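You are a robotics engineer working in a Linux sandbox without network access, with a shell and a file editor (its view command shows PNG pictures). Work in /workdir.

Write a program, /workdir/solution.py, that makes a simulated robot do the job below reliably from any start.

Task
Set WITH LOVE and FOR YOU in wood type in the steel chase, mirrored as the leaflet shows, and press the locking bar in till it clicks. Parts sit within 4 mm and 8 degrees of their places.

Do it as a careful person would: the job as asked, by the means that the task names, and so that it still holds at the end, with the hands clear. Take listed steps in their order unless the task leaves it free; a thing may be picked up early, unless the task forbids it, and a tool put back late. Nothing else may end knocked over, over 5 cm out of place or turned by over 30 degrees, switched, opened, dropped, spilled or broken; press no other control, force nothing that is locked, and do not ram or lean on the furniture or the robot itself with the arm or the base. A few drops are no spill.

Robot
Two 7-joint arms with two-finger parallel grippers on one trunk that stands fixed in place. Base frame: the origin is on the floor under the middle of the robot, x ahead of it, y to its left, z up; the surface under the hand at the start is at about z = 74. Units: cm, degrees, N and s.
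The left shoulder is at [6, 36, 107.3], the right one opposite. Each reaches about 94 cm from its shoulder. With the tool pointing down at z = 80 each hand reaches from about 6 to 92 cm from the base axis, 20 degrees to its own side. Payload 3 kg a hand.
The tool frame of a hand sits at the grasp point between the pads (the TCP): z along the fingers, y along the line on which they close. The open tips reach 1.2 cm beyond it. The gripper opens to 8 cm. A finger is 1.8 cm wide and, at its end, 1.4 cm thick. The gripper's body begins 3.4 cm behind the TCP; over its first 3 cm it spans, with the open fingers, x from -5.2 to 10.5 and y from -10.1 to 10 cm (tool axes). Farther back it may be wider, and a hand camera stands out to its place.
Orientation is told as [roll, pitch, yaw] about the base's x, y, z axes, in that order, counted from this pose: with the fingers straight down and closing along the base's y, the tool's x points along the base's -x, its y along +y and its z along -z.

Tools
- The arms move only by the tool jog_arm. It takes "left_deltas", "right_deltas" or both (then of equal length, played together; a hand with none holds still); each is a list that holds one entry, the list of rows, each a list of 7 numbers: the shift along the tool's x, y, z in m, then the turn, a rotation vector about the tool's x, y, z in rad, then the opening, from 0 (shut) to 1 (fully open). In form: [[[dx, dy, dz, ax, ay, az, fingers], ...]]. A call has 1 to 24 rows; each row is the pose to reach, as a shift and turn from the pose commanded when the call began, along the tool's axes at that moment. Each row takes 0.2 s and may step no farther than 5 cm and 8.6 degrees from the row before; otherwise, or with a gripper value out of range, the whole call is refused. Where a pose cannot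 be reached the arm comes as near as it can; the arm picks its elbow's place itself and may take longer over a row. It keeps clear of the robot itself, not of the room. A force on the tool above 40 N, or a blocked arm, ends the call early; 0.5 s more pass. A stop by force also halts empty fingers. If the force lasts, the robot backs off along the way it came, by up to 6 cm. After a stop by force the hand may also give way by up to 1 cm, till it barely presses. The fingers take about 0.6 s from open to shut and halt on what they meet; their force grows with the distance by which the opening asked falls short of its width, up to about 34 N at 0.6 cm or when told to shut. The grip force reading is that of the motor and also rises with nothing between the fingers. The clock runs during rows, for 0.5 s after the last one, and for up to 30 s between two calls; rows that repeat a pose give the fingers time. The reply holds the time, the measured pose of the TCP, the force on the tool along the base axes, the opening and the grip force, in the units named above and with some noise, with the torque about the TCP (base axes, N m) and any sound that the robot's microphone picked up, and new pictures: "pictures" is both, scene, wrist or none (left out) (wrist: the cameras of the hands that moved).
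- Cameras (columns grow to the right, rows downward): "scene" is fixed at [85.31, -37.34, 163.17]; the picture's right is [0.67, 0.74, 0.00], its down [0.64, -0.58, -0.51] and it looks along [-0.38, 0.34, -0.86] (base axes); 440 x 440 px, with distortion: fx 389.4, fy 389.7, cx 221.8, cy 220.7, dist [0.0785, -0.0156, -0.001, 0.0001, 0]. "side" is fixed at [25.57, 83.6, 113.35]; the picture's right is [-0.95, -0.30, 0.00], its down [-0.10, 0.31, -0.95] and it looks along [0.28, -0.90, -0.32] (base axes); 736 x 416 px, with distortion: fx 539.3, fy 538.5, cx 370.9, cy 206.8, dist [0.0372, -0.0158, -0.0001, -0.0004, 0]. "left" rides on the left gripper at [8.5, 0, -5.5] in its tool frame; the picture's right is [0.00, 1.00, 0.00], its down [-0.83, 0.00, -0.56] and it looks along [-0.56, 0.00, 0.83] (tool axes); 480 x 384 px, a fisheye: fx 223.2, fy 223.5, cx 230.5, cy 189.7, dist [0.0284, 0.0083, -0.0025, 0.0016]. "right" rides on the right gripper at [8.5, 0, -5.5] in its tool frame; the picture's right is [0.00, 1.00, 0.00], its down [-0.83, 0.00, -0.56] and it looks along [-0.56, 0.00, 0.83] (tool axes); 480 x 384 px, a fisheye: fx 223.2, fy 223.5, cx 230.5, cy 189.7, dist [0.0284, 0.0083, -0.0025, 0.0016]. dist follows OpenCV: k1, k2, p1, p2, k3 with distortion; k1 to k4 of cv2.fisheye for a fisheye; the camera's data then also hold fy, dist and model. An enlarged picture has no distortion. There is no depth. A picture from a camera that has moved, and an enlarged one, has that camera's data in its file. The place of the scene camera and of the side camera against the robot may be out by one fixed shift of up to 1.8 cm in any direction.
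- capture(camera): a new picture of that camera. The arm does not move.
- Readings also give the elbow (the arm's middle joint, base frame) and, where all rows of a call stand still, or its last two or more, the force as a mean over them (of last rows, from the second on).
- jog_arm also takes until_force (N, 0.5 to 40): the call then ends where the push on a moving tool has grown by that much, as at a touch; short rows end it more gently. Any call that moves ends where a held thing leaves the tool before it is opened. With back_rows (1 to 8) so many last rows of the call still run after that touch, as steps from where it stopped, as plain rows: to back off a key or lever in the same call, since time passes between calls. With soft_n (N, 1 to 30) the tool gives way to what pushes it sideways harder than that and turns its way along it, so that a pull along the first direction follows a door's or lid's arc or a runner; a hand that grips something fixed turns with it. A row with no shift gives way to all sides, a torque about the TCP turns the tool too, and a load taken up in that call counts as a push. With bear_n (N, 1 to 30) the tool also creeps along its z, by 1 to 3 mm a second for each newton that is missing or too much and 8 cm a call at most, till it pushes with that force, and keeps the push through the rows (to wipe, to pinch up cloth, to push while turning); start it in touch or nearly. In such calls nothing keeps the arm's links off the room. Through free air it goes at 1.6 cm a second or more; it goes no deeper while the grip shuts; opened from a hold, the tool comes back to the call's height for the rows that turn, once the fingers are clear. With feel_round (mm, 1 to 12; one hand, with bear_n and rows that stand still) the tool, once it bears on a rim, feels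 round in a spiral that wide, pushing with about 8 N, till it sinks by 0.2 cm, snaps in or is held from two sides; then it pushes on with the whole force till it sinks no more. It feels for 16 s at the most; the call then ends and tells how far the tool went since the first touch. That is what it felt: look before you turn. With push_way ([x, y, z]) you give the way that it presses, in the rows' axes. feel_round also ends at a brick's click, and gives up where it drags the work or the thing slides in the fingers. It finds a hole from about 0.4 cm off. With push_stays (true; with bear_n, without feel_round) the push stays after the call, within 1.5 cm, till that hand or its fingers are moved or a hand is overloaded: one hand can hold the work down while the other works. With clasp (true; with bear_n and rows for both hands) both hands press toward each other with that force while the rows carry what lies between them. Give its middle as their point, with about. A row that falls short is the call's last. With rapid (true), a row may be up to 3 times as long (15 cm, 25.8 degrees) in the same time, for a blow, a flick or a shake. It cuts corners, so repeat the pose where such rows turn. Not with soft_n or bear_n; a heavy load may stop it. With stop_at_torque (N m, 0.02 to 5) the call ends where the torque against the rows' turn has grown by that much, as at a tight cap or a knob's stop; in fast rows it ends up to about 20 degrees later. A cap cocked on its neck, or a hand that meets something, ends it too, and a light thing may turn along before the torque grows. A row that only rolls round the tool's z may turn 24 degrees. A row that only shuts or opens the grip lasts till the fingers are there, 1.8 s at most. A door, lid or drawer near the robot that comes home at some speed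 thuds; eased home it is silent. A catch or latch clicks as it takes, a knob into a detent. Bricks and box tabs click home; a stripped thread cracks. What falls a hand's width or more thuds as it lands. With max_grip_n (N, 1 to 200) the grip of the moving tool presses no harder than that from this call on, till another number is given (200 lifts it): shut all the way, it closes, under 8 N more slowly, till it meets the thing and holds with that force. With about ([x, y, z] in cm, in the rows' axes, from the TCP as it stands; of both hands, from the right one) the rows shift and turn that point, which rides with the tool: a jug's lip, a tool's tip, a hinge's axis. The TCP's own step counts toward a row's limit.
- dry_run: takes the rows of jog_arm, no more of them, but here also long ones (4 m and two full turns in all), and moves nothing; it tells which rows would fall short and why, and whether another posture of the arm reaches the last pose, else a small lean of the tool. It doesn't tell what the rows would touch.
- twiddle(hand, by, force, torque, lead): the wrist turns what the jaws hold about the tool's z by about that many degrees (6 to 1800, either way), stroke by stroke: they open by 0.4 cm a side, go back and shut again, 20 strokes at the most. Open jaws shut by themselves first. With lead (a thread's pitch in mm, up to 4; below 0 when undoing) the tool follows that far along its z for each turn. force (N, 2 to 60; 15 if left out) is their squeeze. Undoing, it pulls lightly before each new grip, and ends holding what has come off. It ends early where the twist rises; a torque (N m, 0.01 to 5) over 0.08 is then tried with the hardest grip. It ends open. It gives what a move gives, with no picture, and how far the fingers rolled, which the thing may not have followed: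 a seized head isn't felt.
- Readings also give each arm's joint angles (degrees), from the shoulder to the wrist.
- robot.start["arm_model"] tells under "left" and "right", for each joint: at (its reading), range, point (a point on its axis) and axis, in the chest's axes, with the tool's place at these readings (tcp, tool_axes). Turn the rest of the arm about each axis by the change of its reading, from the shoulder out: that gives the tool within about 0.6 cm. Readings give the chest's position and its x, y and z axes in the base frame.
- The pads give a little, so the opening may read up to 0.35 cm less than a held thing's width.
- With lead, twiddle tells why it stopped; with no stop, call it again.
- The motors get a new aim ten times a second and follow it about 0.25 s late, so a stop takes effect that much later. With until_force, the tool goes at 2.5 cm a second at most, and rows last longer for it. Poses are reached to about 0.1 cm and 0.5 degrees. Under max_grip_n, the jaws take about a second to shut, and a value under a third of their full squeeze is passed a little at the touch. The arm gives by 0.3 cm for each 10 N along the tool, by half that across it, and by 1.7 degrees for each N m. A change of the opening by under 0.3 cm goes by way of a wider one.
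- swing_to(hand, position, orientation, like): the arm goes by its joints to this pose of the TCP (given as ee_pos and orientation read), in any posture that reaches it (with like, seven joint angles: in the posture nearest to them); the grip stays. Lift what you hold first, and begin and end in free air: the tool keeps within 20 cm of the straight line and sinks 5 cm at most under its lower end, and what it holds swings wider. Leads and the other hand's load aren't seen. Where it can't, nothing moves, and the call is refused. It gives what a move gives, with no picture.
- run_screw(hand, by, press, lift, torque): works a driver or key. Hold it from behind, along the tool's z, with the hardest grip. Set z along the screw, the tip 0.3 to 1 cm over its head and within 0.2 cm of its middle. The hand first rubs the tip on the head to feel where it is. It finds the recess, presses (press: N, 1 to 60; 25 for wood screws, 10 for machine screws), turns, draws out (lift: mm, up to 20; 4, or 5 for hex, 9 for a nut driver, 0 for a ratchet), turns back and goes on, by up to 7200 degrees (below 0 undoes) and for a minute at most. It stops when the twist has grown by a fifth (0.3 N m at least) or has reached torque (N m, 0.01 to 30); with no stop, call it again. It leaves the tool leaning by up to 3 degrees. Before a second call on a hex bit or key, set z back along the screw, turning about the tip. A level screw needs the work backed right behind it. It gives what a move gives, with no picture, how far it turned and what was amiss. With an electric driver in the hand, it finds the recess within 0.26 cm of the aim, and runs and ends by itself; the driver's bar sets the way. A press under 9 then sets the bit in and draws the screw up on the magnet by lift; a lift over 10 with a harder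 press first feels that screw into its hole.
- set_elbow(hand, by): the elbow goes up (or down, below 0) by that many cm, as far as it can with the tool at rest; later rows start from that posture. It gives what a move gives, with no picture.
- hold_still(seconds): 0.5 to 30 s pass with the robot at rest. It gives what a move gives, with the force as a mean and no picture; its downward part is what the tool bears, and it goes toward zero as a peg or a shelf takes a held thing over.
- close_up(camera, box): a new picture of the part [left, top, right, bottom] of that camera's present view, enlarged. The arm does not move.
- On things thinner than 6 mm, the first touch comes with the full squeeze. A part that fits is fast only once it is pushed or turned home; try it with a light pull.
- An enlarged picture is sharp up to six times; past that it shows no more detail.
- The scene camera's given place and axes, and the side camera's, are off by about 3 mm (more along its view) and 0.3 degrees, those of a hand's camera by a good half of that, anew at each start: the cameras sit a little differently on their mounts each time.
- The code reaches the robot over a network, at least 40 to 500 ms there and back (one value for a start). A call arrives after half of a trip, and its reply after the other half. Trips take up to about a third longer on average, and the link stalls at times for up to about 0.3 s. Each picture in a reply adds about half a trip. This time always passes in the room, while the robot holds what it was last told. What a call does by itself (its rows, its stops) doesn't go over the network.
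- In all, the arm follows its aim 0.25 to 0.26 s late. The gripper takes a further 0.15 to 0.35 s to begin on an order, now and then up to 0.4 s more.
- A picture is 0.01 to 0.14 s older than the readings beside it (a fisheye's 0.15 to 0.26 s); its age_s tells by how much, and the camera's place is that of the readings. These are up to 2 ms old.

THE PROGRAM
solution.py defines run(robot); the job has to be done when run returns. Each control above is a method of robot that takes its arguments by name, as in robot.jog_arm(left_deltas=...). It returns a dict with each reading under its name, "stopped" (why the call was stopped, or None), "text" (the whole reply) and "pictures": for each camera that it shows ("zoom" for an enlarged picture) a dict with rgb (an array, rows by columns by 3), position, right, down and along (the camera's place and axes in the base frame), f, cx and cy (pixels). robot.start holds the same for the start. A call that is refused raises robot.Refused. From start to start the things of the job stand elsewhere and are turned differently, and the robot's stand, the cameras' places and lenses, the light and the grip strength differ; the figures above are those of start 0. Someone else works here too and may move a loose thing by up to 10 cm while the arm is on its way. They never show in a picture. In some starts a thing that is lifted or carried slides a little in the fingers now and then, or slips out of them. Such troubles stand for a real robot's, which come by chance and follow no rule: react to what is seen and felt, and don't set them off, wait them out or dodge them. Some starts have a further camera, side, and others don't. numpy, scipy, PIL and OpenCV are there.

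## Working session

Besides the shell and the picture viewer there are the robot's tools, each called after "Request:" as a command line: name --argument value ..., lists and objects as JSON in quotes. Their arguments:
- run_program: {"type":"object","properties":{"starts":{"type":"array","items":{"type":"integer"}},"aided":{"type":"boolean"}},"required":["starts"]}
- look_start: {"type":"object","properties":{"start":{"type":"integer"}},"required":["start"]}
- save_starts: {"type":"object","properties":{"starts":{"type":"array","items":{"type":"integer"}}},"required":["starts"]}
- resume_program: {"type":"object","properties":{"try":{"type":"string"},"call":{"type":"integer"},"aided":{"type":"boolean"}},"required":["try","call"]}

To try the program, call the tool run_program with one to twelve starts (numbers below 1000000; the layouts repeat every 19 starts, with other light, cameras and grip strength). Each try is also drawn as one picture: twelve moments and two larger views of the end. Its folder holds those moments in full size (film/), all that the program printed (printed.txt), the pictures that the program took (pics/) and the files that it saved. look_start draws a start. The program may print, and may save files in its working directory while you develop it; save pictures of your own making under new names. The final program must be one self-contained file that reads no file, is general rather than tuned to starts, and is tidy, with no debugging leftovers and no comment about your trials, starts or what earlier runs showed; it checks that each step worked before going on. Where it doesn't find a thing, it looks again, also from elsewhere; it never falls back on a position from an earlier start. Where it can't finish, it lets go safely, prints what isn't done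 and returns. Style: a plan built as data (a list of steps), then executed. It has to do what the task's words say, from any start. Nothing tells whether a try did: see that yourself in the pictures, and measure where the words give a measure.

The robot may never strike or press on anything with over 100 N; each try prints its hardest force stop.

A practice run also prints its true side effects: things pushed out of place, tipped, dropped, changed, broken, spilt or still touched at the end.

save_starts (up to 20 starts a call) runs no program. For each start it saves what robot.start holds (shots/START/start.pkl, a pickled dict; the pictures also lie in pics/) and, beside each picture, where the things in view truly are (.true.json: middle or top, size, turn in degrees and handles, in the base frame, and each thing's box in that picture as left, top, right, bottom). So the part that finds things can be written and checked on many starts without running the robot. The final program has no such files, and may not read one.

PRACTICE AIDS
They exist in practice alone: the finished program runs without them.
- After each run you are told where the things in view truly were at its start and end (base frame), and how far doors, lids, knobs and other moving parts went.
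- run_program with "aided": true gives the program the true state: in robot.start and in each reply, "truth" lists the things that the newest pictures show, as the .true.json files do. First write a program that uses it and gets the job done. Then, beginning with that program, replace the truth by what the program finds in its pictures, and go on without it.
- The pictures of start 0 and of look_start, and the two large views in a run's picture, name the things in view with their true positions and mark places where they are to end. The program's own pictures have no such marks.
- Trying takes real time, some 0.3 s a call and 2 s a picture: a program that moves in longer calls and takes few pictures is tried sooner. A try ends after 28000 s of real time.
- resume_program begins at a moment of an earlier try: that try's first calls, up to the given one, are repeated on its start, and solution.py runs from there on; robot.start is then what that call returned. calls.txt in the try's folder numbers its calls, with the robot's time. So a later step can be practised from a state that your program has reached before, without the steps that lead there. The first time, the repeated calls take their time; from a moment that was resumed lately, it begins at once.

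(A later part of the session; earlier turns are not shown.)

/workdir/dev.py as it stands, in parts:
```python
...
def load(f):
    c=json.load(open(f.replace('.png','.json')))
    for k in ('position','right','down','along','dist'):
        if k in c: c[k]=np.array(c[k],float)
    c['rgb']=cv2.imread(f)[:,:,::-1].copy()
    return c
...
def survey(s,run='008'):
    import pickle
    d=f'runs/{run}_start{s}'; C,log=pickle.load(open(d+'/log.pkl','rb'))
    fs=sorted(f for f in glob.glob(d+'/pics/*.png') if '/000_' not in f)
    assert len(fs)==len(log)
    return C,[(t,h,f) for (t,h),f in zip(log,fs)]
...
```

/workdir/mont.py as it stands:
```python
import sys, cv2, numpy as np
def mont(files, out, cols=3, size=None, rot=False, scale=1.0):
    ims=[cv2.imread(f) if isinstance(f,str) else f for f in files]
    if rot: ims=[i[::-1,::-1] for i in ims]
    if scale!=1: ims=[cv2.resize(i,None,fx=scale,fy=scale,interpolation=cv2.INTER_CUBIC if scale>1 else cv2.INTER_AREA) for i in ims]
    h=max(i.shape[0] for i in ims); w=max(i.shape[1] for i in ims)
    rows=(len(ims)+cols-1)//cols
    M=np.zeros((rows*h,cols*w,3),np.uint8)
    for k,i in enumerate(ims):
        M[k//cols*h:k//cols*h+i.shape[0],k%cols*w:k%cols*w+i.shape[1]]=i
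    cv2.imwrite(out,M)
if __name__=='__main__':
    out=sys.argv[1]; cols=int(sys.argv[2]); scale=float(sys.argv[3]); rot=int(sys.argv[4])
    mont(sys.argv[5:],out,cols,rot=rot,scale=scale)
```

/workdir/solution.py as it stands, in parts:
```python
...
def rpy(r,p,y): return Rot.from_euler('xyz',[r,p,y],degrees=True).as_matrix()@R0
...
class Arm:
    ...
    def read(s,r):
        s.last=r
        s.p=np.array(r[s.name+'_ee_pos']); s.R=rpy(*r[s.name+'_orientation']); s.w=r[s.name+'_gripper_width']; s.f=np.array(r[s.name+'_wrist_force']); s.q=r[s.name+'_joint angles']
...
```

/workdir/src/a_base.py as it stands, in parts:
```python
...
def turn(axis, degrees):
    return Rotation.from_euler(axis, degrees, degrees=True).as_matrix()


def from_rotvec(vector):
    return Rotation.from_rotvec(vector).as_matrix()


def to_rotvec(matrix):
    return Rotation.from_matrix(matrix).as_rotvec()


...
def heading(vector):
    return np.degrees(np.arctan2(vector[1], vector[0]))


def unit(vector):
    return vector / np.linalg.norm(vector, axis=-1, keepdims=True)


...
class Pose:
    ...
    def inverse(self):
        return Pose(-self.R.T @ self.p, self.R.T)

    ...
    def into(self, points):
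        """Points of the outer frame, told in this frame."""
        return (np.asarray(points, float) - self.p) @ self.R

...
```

View /workdir/w/a.png

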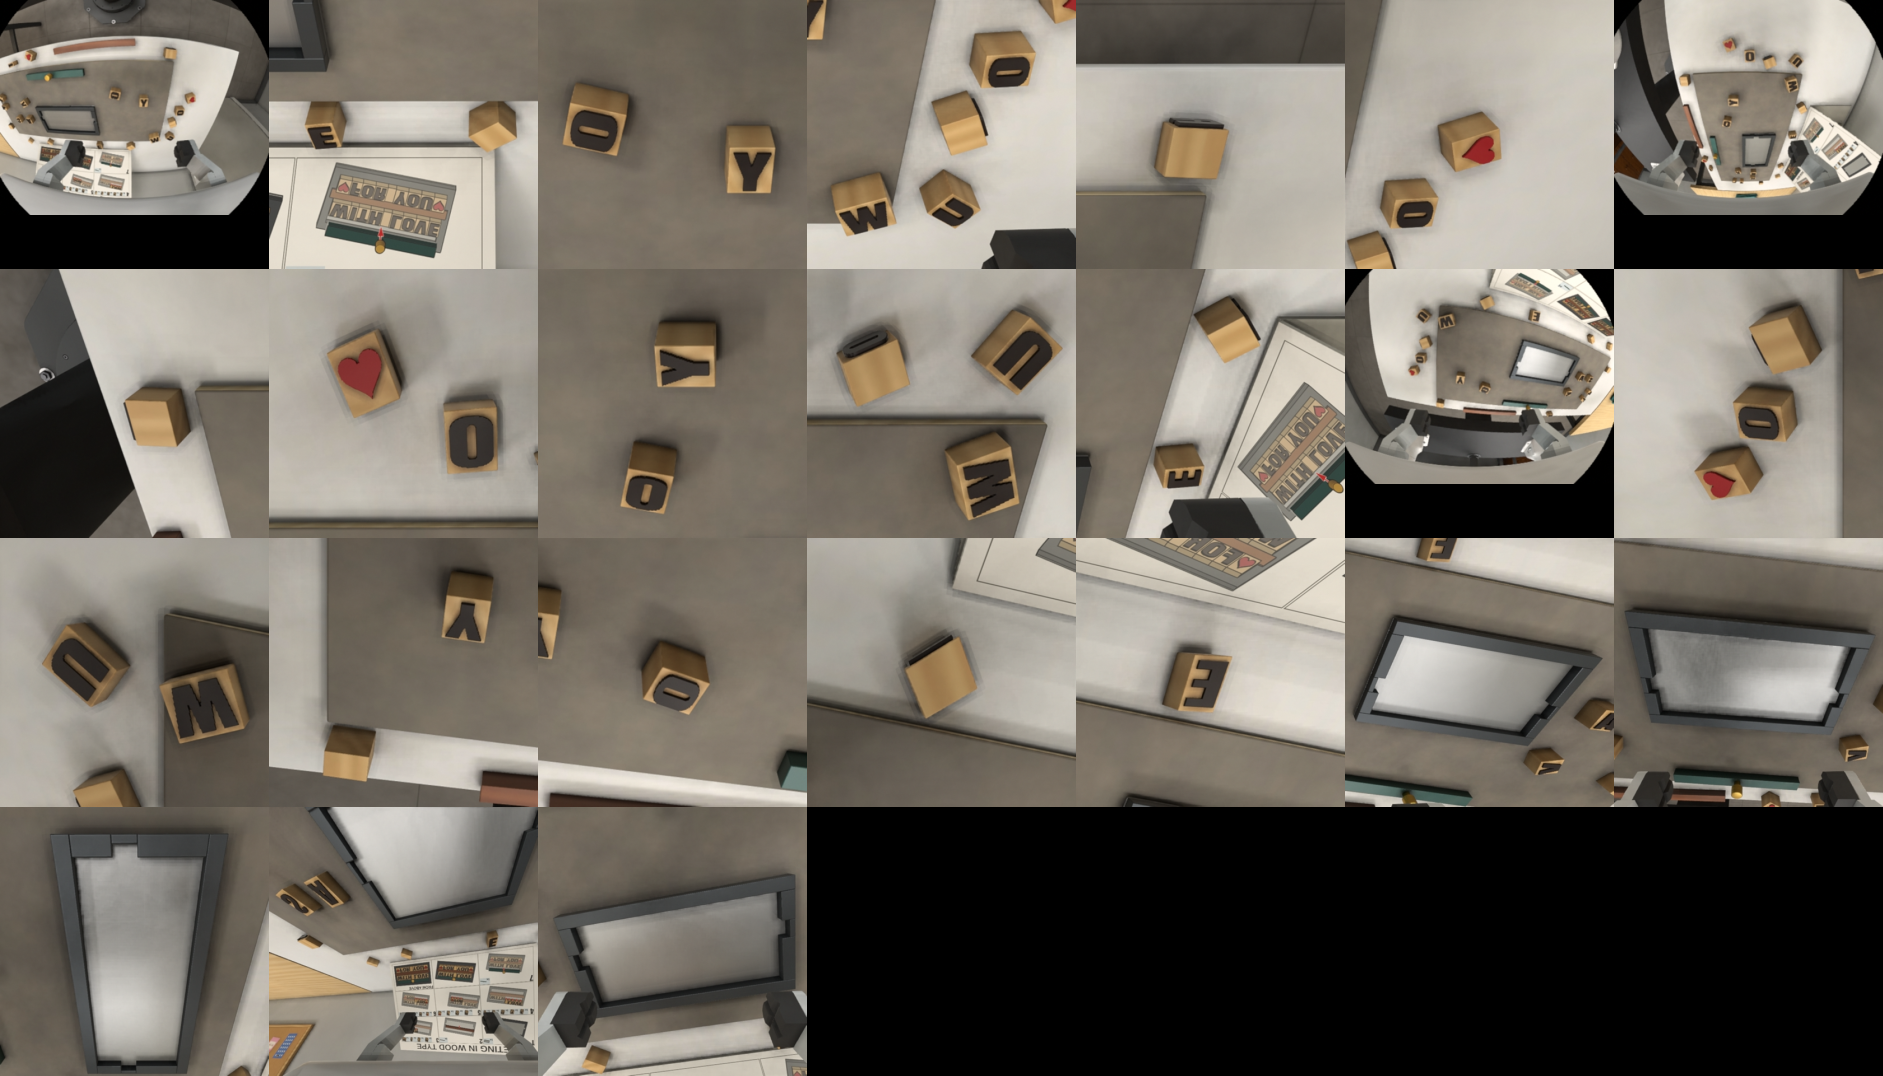

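```bash
cd /workdir; cat > src/c_view.py <<'EOF'


# ---------------------------------------------------------------- pictures

@dataclass
class Eye:
    """What has been learnt about a hand's camera."""
    mount: Pose                      # as given, in the tool's frame
    error: Pose = field(default_factory=lambda: Pose(np.zeros(3)))
    tint: np.ndarray = field(default_factory=lambda: np.zeros(3))  # log colour of the mat


def camera_pose(picture):
    axes = np.stack([picture['right'], picture['down'], picture['along']], axis=1)
    return Pose(np.array(picture['position'], float), Rotation.from_matrix(axes).as_matrix())


class View:
    """A picture of a hand's camera, with its geometry and its colour maps."""

    def __init__(self, picture, eye, opening):
        self.rgb = np.asarray(picture['rgb'])
        self.eye, self.opening = eye, opening
        self.given = camera_pose(picture)
        self.focal = np.array([picture['f'], picture.get('fy', picture['f'])])
        self.centre = np.array([picture['cx'], picture['cy']])
        self.fisheye = picture['dist'] if picture.get('model') == 'fisheye' else None
        self.size = np.array(self.rgb.shape[1::-1])
        self.maps = {}

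    @property
    def pose(self):
        return self.given @ self.eye.error

    @property
    def tool(self):
        return self.given @ self.eye.mount.inverse()

    def project(self, points):
        local = self.pose.into(points)
        across, depth = local[..., :2], local[..., 2:]
        if self.fisheye is None:
            return self.centre + self.focal * across / np.maximum(depth, 1e-3)
        radius = np.linalg.norm(across, axis=-1, keepdims=True) + 1e-9
        angle = np.arctan2(radius, depth)
        bent = angle * np.polyval([*self.fisheye[::-1], 1], angle ** 2)
        return self.centre + self.focal * across * bent / radius

    def shows(self, points, radius=0.0):
        """Whether balls round these points lie in the picture, clear of the hand."""
        points = np.asarray(points, float)
        pixels = self.project(points)
        distance = np.linalg.norm(points - self.pose.p, axis=-1)
        rim = (radius * self.focal[0] / distance)[..., None] + 2
        inside = np.all((pixels > rim) & (pixels < self.size - rim), axis=-1)
        if self.fisheye is not None:
            inside &= np.linalg.norm(pixels - self.centre, axis=-1) < 1.1 * self.focal[0]
        lens = self.eye.mount.p
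        ray = self.tool.into(points) - lens
        share = (lens[0] - FINGER_WIDTH / 2) / np.maximum(-ray[..., 0], 1e-6)
        crossing = lens + ray * share[..., None]
        margin = radius * share + 0.1
        by_finger = (crossing[..., 2] < TIP + 1.5 * margin) & (
            np.abs(crossing[..., 1]) > self.opening / 2 - margin)
        by_palm = crossing[..., 2] < -2.0 + margin
        return inside & ~((share < 1) & (by_finger | by_palm))

    def sample(self, image, points):
        """Values of an image of this view at a two-dimensional array of points."""
        pixels = self.project(points).astype(np.float32)
        return cv2.remap(image, pixels[..., 0], pixels[..., 1], cv2.INTER_LINEAR,
                         borderMode=cv2.BORDER_REPLICATE)

    def map(self, name):
        """How much each pixel looks like this material, from 0 to 1 ('dark' is unbounded)."""
        if name not in self.maps:
            smooth = cv2.GaussianBlur(self.rgb.astype(np.float32), (0, 0), 0.7)
            logs = np.log(smooth + 6) - self.eye.tint.astype(np.float32)
            red, yellow = logs[..., 0] - logs[..., 1], logs[..., 1] - logs[..., 2]
            dark = -logs.mean(axis=2)
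            if name == 'dark':
                self.maps[name] = dark
            else:
                margins = MATERIALS[name](red, yellow, dark)
                self.maps[name] = np.clip(0.5 + np.min(margins, axis=0), 0, 1)
        return self.maps[name]


# Each material as margins that are all above zero where a pixel has its colour. red and yellow
# are log(R/G) and log(G/B), dark is minus the log brightness, all counted from the mat's colour.
MATERIALS = {
    'wood': lambda red, yellow, dark: (4 * (red + yellow - 0.25), 6 * (yellow - 0.8 * red + 0.02),
                                       10 * (red - 0.02), 3 * (1.7 - dark)),
    'brown': lambda red, yellow, dark: (5 * (red - 0.17), 6 * (0.8 * red - yellow - 0.02),
                                        8 * (yellow - 0.04), 3 * (0.8 - red)),
    'red': lambda red, yellow, dark: (3 * (red - 0.6), 3 * (red - 2.5 * yellow - 0.3)),
    'green': lambda red, yellow, dark: (6 * (-red - 0.2),),
    'ink': lambda red, yellow, dark: (3 * (dark - 0.45), 4 * (0.25 - red - yellow)),
}


def level_grid(centre, half, z, step):
    """Points of a level plane; x runs along the first index and y along the second."""
    xs, ys = (c + np.arange(-h, h + step / 2, step) for c, h in zip(centre, half))
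    return np.stack([*np.meshgrid(xs, ys, indexing='ij'), np.full((len(xs), len(ys)), z)], -1)


def patches(mask, grid):
    """The points of a grid, grouped by the connected parts of a mask."""
    count, labels = cv2.connectedComponents(mask.astype(np.uint8))
    return [grid[labels == k] for k in range(1, count)]


def morph(mask, operation, width):
    disc = cv2.getStructuringElement(cv2.MORPH_ELLIPSE, (width, width))
    return cv2.morphologyEx(mask.astype(np.uint8), operation, disc) > 0


def bounding_rectangle(points):
    """Middle, sides (the longer first) and heading of the longer side of level points."""
    middle, sides, angle = cv2.minAreaRect(points[:, :2].astype(np.float32))
    if sides[0] < sides[1]:
        sides, angle = sides[::-1], angle + 90
    return np.array([*middle, points[0, 2]]), np.array(sides), angle


# ---------------------------------------------------------------- fitting models to edges

def edge(start, end, out, facing, spacing, trim=0.08):
    """Rows of point, tangent, the way out of the material, and two ways that face the viewer."""
    start, end = np.array(start, float), np.array(end, float)
    count = max(1, round(np.linalg.norm(end - start) / spacing))
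    shares = trim + (1 - 2 * trim) * (np.arange(count) + 0.5) / count
    return [[start + s * (end - start), unit(end - start), out, *facing] for s in shares]


def box_edges(half, spacing):
    """Edges of a box; each counts where it is a part of the outline."""
    rows, axes = [], np.eye(3)
    for a, b, c in itertools.permutations(range(3)):
        for seen, hidden in itertools.product((axes[a], -axes[a]), (axes[b], -axes[b])):
            middle, span = (seen + hidden) * half, axes[c] * half
            rows += edge(middle - span, middle + span, hidden, (seen, -hidden), spacing)
    return np.array(rows, float)


def probe(view, material, pose, edges, reach):
    """Looks across a model's edges for the material's border.

    Gives the edge points, the directions looked along and how far off the border was found."""
    points = pose.out(edges[:, 0])
    tangent, out, first, second = (edges[:, k] @ pose.R.T for k in range(1, 5))
    sight = unit(view.pose.p - points)
    used = (np.sum(first * sight, 1) > 0.02) & (np.sum(second * sight, 1) > 0)
    used &= view.shows(points)
    points, across = points[used], unit(np.cross(tangent[used], sight[used]))
    if not len(points):
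        return points, across, np.zeros(0)
    across *= np.where(np.sum(across * out[used], 1) < 0, -1, 1)[:, None]
    pixel = np.linalg.norm(view.pose.p - pose.p) / view.focal[0]
    step = max(0.6 * pixel, reach / 20)
    offsets = step * np.arange(-int(reach / step) - 3, int(reach / step) + 4)
    values = view.sample(view.map(material), points[:, None] + offsets[:, None] * across[:, None])
    drop, offsets = values[:, :-4] - values[:, 4:], offsets[2:-2]
    best = np.argmax(drop / (1 + (offsets / reach) ** 2), axis=1)
    peak = drop[np.arange(len(best)), best]
    near = np.abs(np.arange(len(offsets)) - best[:, None]) <= 3
    weights = near * np.maximum(drop - 0.5 * peak[:, None], 0) + 1e-9
    found = peak > (0.1 if material == 'dark' else 0.25)
    return points[found], across[found], (weights @ offsets / weights.sum(1))[found]


def robust_solve(rows, gaps, prior_rows, prior_gaps, scale):
    """Least squares in which far-off edge points count little. Priors come ready weighted."""
    step = np.zeros(prior_rows.shape[1])
    for widen in (3, 1.5, 1):
        weights = 1 / (1 + ((gaps - rows @ step) / (scale * widen)) ** 2) / (3 * scale) ** 2
        step = np.linalg.solve(rows.T @ (rows * weights[:, None]) + prior_rows.T @ prior_rows,
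                               rows.T @ (gaps * weights) + prior_rows.T @ prior_gaps)
    return step


def motion_rows(points, across, centre):
    return np.hstack([across, np.cross(points - centre, across)])


def moved(pose, step):
    return Pose(pose.p + step[:3], from_rotvec(step[3:6]) @ pose.R)
EOF
cat > src/b_const.py <<'EOF'


# ---------------------------------------------------------------- the hand and the parts, in cm

TIP = 1.2            # the fingertips reach this far beyond the TCP
FINGER_WIDTH = 1.8
FINGER_THICKNESS = 1.4
FULL_OPENING = 8.0

# The chase's frame: origin in the middle, level with the top of its walls; x across the lines.
CHASE_INSIDE = np.array([4.41, 9.26])  # half sides
CHASE_WALL = 1.2
CHASE_DEPTH = 1.0
NOTCH_X, NOTCH_HALF, NOTCH_DEPTH = -0.94, 0.84, 0.72
MAT_BELOW, TABLE_BELOW = 1.3, 2.2      # under the top of the chase's walls
EOF
cat > src/d_chase.py <<'EOF'


# ---------------------------------------------------------------- the chase

def chase_edges():
    (ix, iy), rows = CHASE_INSIDE, []
    ox, oy = CHASE_INSIDE + CHASE_WALL
    floor, x, y = -CHASE_DEPTH * UP, np.eye(3)[0], np.eye(3)[1]
    for s in (1, -1):
        rows += edge((s * ox, -oy, 0), (s * ox, oy, 0), s * x, (UP, -s * x), 0.6)
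        rows += edge((-ox, s * oy, 0), (ox, s * oy, 0), s * y, (UP, -s * y), 0.3)
        inner = [((s * ix, 1 - iy, 0), (s * ix, iy - 1, 0), -s * x, 0.6),
                 ((0.7 - ix, s * iy, 0), (NOTCH_X - NOTCH_HALF, s * iy, 0), -s * y, 0.3),
                 ((NOTCH_X + NOTCH_HALF, s * iy, 0), (ix - 0.7, s * iy, 0), -s * y, 0.3)]
        for start, end, out, spacing in inner:
            rows += edge(start, end, out, (UP, -out), spacing)
            rows += edge(start + floor, end + floor, out, (UP, out), spacing)
    return np.array(rows, float)


def spot_chase(view, z):
    """A rough pose of the chase, a dark frame of known size, or None."""
    step = 0.25
    grid = level_grid((55, 0), (34, 40), z, step)
    light = np.log(view.sample(view.rgb, grid).mean(axis=2, dtype=np.float32) + 10)
    window = level_grid((0, 0), (10, 13), 0, step)
    best, pose = 0.4, None
    for yaw in range(-30, 31, 3):
        local = np.abs(window @ turn('z', yaw))[..., :2]
        off_wall = np.max(local - CHASE_INSIDE - CHASE_WALL / 2, axis=-1)
        pattern = np.where(np.abs(off_wall) < CHASE_WALL / 2, -3.0, 1.0 * (np.abs(off_wall) < 2.4))
        scores = cv2.matchTemplate(light, pattern.astype(np.float32), cv2.TM_CCOEFF_NORMED)
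        if scores.max() > best:
            corner = np.array(np.unravel_index(scores.argmax(), scores.shape))
            middle = tuple(corner + np.array(window.shape[:2]) // 2)
            best, pose = scores.max(), Pose(grid[middle], turn('z', yaw))
    return pose


def fit_chase(views, chase, reaches, calibrate):
    """Fits the chase's pose, and if asked the errors of the cameras' mounts, to its edges.

    Gives the pose and the typical distance of the edges from where the model has them."""
    edges = chase_edges()
    eyes = list({id(view.eye): view.eye for view in views}.values()) if calibrate else []
    for reach in reaches:
        rows, gaps = [], []
        for view in views:
            points, across, found = probe(view, 'dark', chase, edges, reach)
            camera = view.pose
            own = -motion_rows(camera.into(points), across @ camera.R, 0)
            rows.append(np.hstack([motion_rows(points, across, chase.p)]
                                  + [own * (eye is view.eye) for eye in eyes]))
            gaps.append(found)
        rows, gaps = np.vstack(rows), np.concatenate(gaps)
        spread = [1, 1, 1 if calibrate else 0.01, 1e-5, 1e-5, 0.1]
        spread += [0.2, 0.2, 0.3, 0.003, 0.003, 0.003] * len(eyes)
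        errors = [np.r_[eye.error.p, to_rotvec(eye.error.R)] for eye in eyes]
        pull = -np.concatenate([np.zeros(6), *errors])
        step = robust_solve(rows, gaps, np.diag(1 / np.array(spread)), pull / spread, reach / 6)
        chase = moved(chase, step)
        for k, eye in enumerate(eyes, 1):
            eye.error = eye.error @ Pose(step[6 * k:6 * k + 3], from_rotvec(step[6 * k + 3:6 * k + 6]))
    return chase, np.median(np.abs(gaps)) if len(gaps) > 40 else np.inf


def mat_colour(view, chase):
    """The log colour of the mat round the chase."""
    grid = level_grid(chase.p[:2], CHASE_INSIDE + 5, chase.p[2] - MAT_BELOW, 0.5)
    clear = np.any(np.abs(chase.into(grid))[..., :2] > CHASE_INSIDE + 3, axis=-1) & view.shows(grid)
    return np.median(np.log(view.sample(view.rgb, grid)[clear] + 6.0), axis=0)
EOF
cat > build.py <<'EOF'
import sys,glob
parts=sorted(glob.glob('/workdir/src/[a-z]_*.py'))
txt=''.join(open(p).read() for p in parts)
open('/workdir/sol.py','w').write(txt)
extra=''.join('\n\n'+open(f).read() for f in sys.argv[1:] if f!='final')
if sys.argv[1:]: open('/workdir/solution.py','w').write(txt+extra)
EOF
cat >> dev.py <<'EOF'
def eyes_of(s):
    import pickle, sol
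    d=pickle.load(open(f'shots/{s%19}/start.pkl','rb'))
    return {h:sol.Eye(sol.Pose(np.array(d[h+'_ee_pos']),rpy(*d[h+'_orientation'])).inverse()@sol.camera_pose(d['pictures'][h])) for h in ('left','right')}
def views_of(s):
    import sol
    C,L=survey(s); E=eyes_of(s)
    V=[]
    for t,h,f in L:
        v=sol.View(load(f),E[h],8.0); v.tag=t; v.hand=h; v.file=f; V.append(v)
    ch=sol.spot_chase(V[0],76.2)
    for h in E: E[h].tint=sol.mat_colour([v for v in V if v.hand==h and v.tag=='S1f'][0],ch)
    ch,q=sol.fit_chase([v for v in V if v.tag[0]=='C'],ch,(0.8,0.5,0.3,0.2,0.12,0.1,0.1),True)
    return V,ch,q,E
EOF
python3 build.py; cat > t5.py <<'EOF'
from dev import *
import sol,time
np.set_printoptions(precision=3,suppress=True,linewidth=200)
for s in range(10):
    t=time.time(); V,ch,q,E=views_of(s)
    print(s,ch.p,round(sol.heading(ch.R[:,0]),2),round(q,4),[(e.error.p,np.degrees(sol.to_rotvec(e.error.R))) for e in E.values()],round(time.time()-t,1))
    # residual per edge class
    ed=sol.chase_edges(); out={}
    for v in V:
        if v.tag[0]!='C': continue
        P,A,g=sol.probe(v,'dark',ch,ed,0.12); L=ch.into(P)
        for l,gg,a in zip(L,g,A):
            ax=0 if abs(a@ch.R[:,0])>abs(a@ch.R[:,1]) else 1
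            k=('xy'[ax],'out' if abs(l[ax])>sol.CHASE_INSIDE[ax]+.5 else 'in','bot' if l[2]<-.5 else 'top'); out.setdefault(k,[]).append(gg)
    print('   ',{'-'.join(k):round(float(np.median(v)),3) for k,v in sorted(out.items())}, E['left'].tint,E['right'].tint)
EOF
python3 t5.py
```

```text
0 [62.812  0.376 76.739] -0.14 0.0294 [(array([ 0.018,  0.564, -0.078]), array([-0.057, -0.068,  0.182])), (array([ 0.336,  0.441, -0.609]), array([-0.237, -0.317,  0.089]))] 6.2
    {'x-in-bot': 0.007, 'x-in-top': -0.084, 'x-out-top': 0.003, 'y-in-bot': -0.005, 'y-in-top': -0.105, 'y-out-top': 0.004} [4.86  4.745 4.625] [4.949 4.868 4.771]
1 [47.056 -9.508 76.264] 0.08 0.0226 [(array([-0.132, -0.078, -0.133]), array([-0.061, -0.059, -0.128])), (array([0.113, 0.333, 0.155]), array([0.098, 0.037, 0.025]))] 3.8
    {'x-in-bot': -0.121, 'x-in-top': 0.014, 'x-out-top': -0.01, 'y-in-bot': -0.032, 'y-in-top': -0.069, 'y-out-top': -0.001} [4.997 4.898 4.727] [4.727 4.644 4.477]
2 [53.289 -4.513 76.345] 0.01 0.0253 [(array([ 0.087,  0.051, -0.197]), array([-0.078,  0.165, -0.169])), (array([0.023, 0.14 , 0.083]), array([-0.142,  0.059, -0.026]))] 1.7
    {'x-in-bot': -0.022, 'x-in-top': -0.023, 'x-out-top': -0.006, 'y-in-bot': -0.015, 'y-in-top': -0.065, 'y-out-top': -0.009} [4.97  4.883 4.718] [4.89  4.779 4.595]
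3 [48.344  0.515 76.379] 0.0 0.0289 [(array([ 0.046, -0.066,  0.408]), array([-0.021, -0.122,  0.024])), (array([ 0.231, -0.162,  0.099]), array([-0.111, -0.236,  0.102]))] 1.9
    {'x-in-bot': -0.031, 'x-in-top': -0.015, 'x-out-top': -0.014, 'y-in-bot': -0.019, 'y-in-top': -0.043, 'y-out-top': -0.008} [4.828 4.741 4.625] [4.727 4.673 4.564]
4 [57.098 -4.48  76.246] -0.11 0.0191 [(array([-0.182,  0.068,  0.071]), array([-0.152,  0.264,  0.052])), (array([ 0.04 ,  0.151, -0.259]), array([-0.113, -0.12 ,  0.41 ]))] 2.1
    {'x-in-bot': -0.146, 'x-in-top': 0.019, 'x-out-top': -0.004, 'y-in-bot': -0.038, 'y-in-top': -0.083, 'y-out-top': -0.003} [5.011 4.934 4.852] [5.024 4.99  4.92 ]
5 [63.3    0.462 76.349] -0.06 0.0266 [(array([-0.001,  0.201, -0.063]), array([0.056, 0.042, 0.197])), (array([ 0.165, -0.15 , -0.053]), array([ 0.022, -0.073,  0.038]))] 2.3
    {'x-in-bot': -0.01, 'x-in-top': -0.015, 'x-out-top': 0.007, 'y-in-bot': -0.018, 'y-in-top': -0.063, 'y-out-top': -0.013} [4.736 4.654 4.605] [4.787 4.727 4.682]
6 [48.308  0.515 76.376] 0.04 0.0211 [(array([ 0.036,  0.186, -0.107]), array([-0.096,  0.146,  0.205])), (array([ 0.025,  0.216, -0.041]), array([ 0.098, -0.027, -0.202]))] 2.0
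    {'x-in-bot': -0.015, 'x-in-top': -0.021, 'x-out-top': -0.011, 'y-in-bot': -0.024, 'y-in-top': -0.059, 'y-out-top': -0.005} [5.118 5.027 4.942] [4.984 4.92  4.852]
7 [62.638  0.511 76.298] 0.22 0.0272 [(array([ 0.31 ,  0.386, -0.39 ]), array([-0.008, -0.075, -0.225])), (array([-0.148,  0.249,  0.394]), array([-0.253,  0.222,  0.094]))] 1.7
    {'x-in-bot': -0.007, 'x-in-top': -0.091, 'x-out-top': -0.01, 'y-in-bot': -0.02, 'y-in-top': -0.057, 'y-out-top': -0.009} [5.063 4.963 4.868] [4.787 4.663 4.522]
8 [53.334 -9.489 76.417] -0.06 0.0213 [(array([-0.123, -0.06 ,  0.112]), array([-0.072,  0.251,  0.152])), (array([-0.006, -0.086, -0.018]), array([ 0.07 , -0.045, -0.015]))] 1.6
    {'x-in-bot': -0.01, 'x-in-top': -0.011, 'x-out-top': 0.008, 'y-in-bot': -0.012, 'y-in-top': -0.074, 'y-out-top': -0.011} [4.942 4.868 4.762] [4.934 4.883 4.787]
9 [53.347  0.531 76.299] -0.02 0.0255 [(array([-0.008,  0.032, -0.104]), array([-0.093,  0.038,  0.103])), (array([-0.084, -0.072,  0.141]), array([-0.256,  0.007, -0.042]))] 2.2
    {'x-in-bot': -0.02, 'x-in-top': -0.024, 'x-out-top': -0.002, 'y-in-bot': -0.053, 'y-in-top': -0.052, 'y-out-top': -0.007} [4.868 4.745 4.615] [5.017 4.868 4.718]
```

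```bash
cd /workdir; ls; wc -l src/*; cat build.py
```

```text
build.py
dev.py
mont.py
pics
runs
shots
sol.py
solution.py
src
start0
survey.py
t1.py
t2.py
t2b.py
t3.py
t4.py
t5.py
w
   83 src/a_base.py
   15 src/b_const.py
  188 src/c_view.py
   71 src/d_chase.py
   27 src/e1.py
   17 src/e2.py
   26 src/e3.py
   16 src/e4.py
   47 src/e5.py
   55 src/explib.py
  545 total
import sys,glob
parts=sorted(glob.glob('/workdir/src/[a-z]_*.py'))
txt=''.join(open(p).read() for p in parts)
open('/workdir/sol.py','w').write(txt)
extra=''.join('\n\n'+open(f).read() for f in sys.argv[1:] if f!='final')
if sys.argv[1:]: open('/workdir/solution.py','w').write(txt+extra)
```

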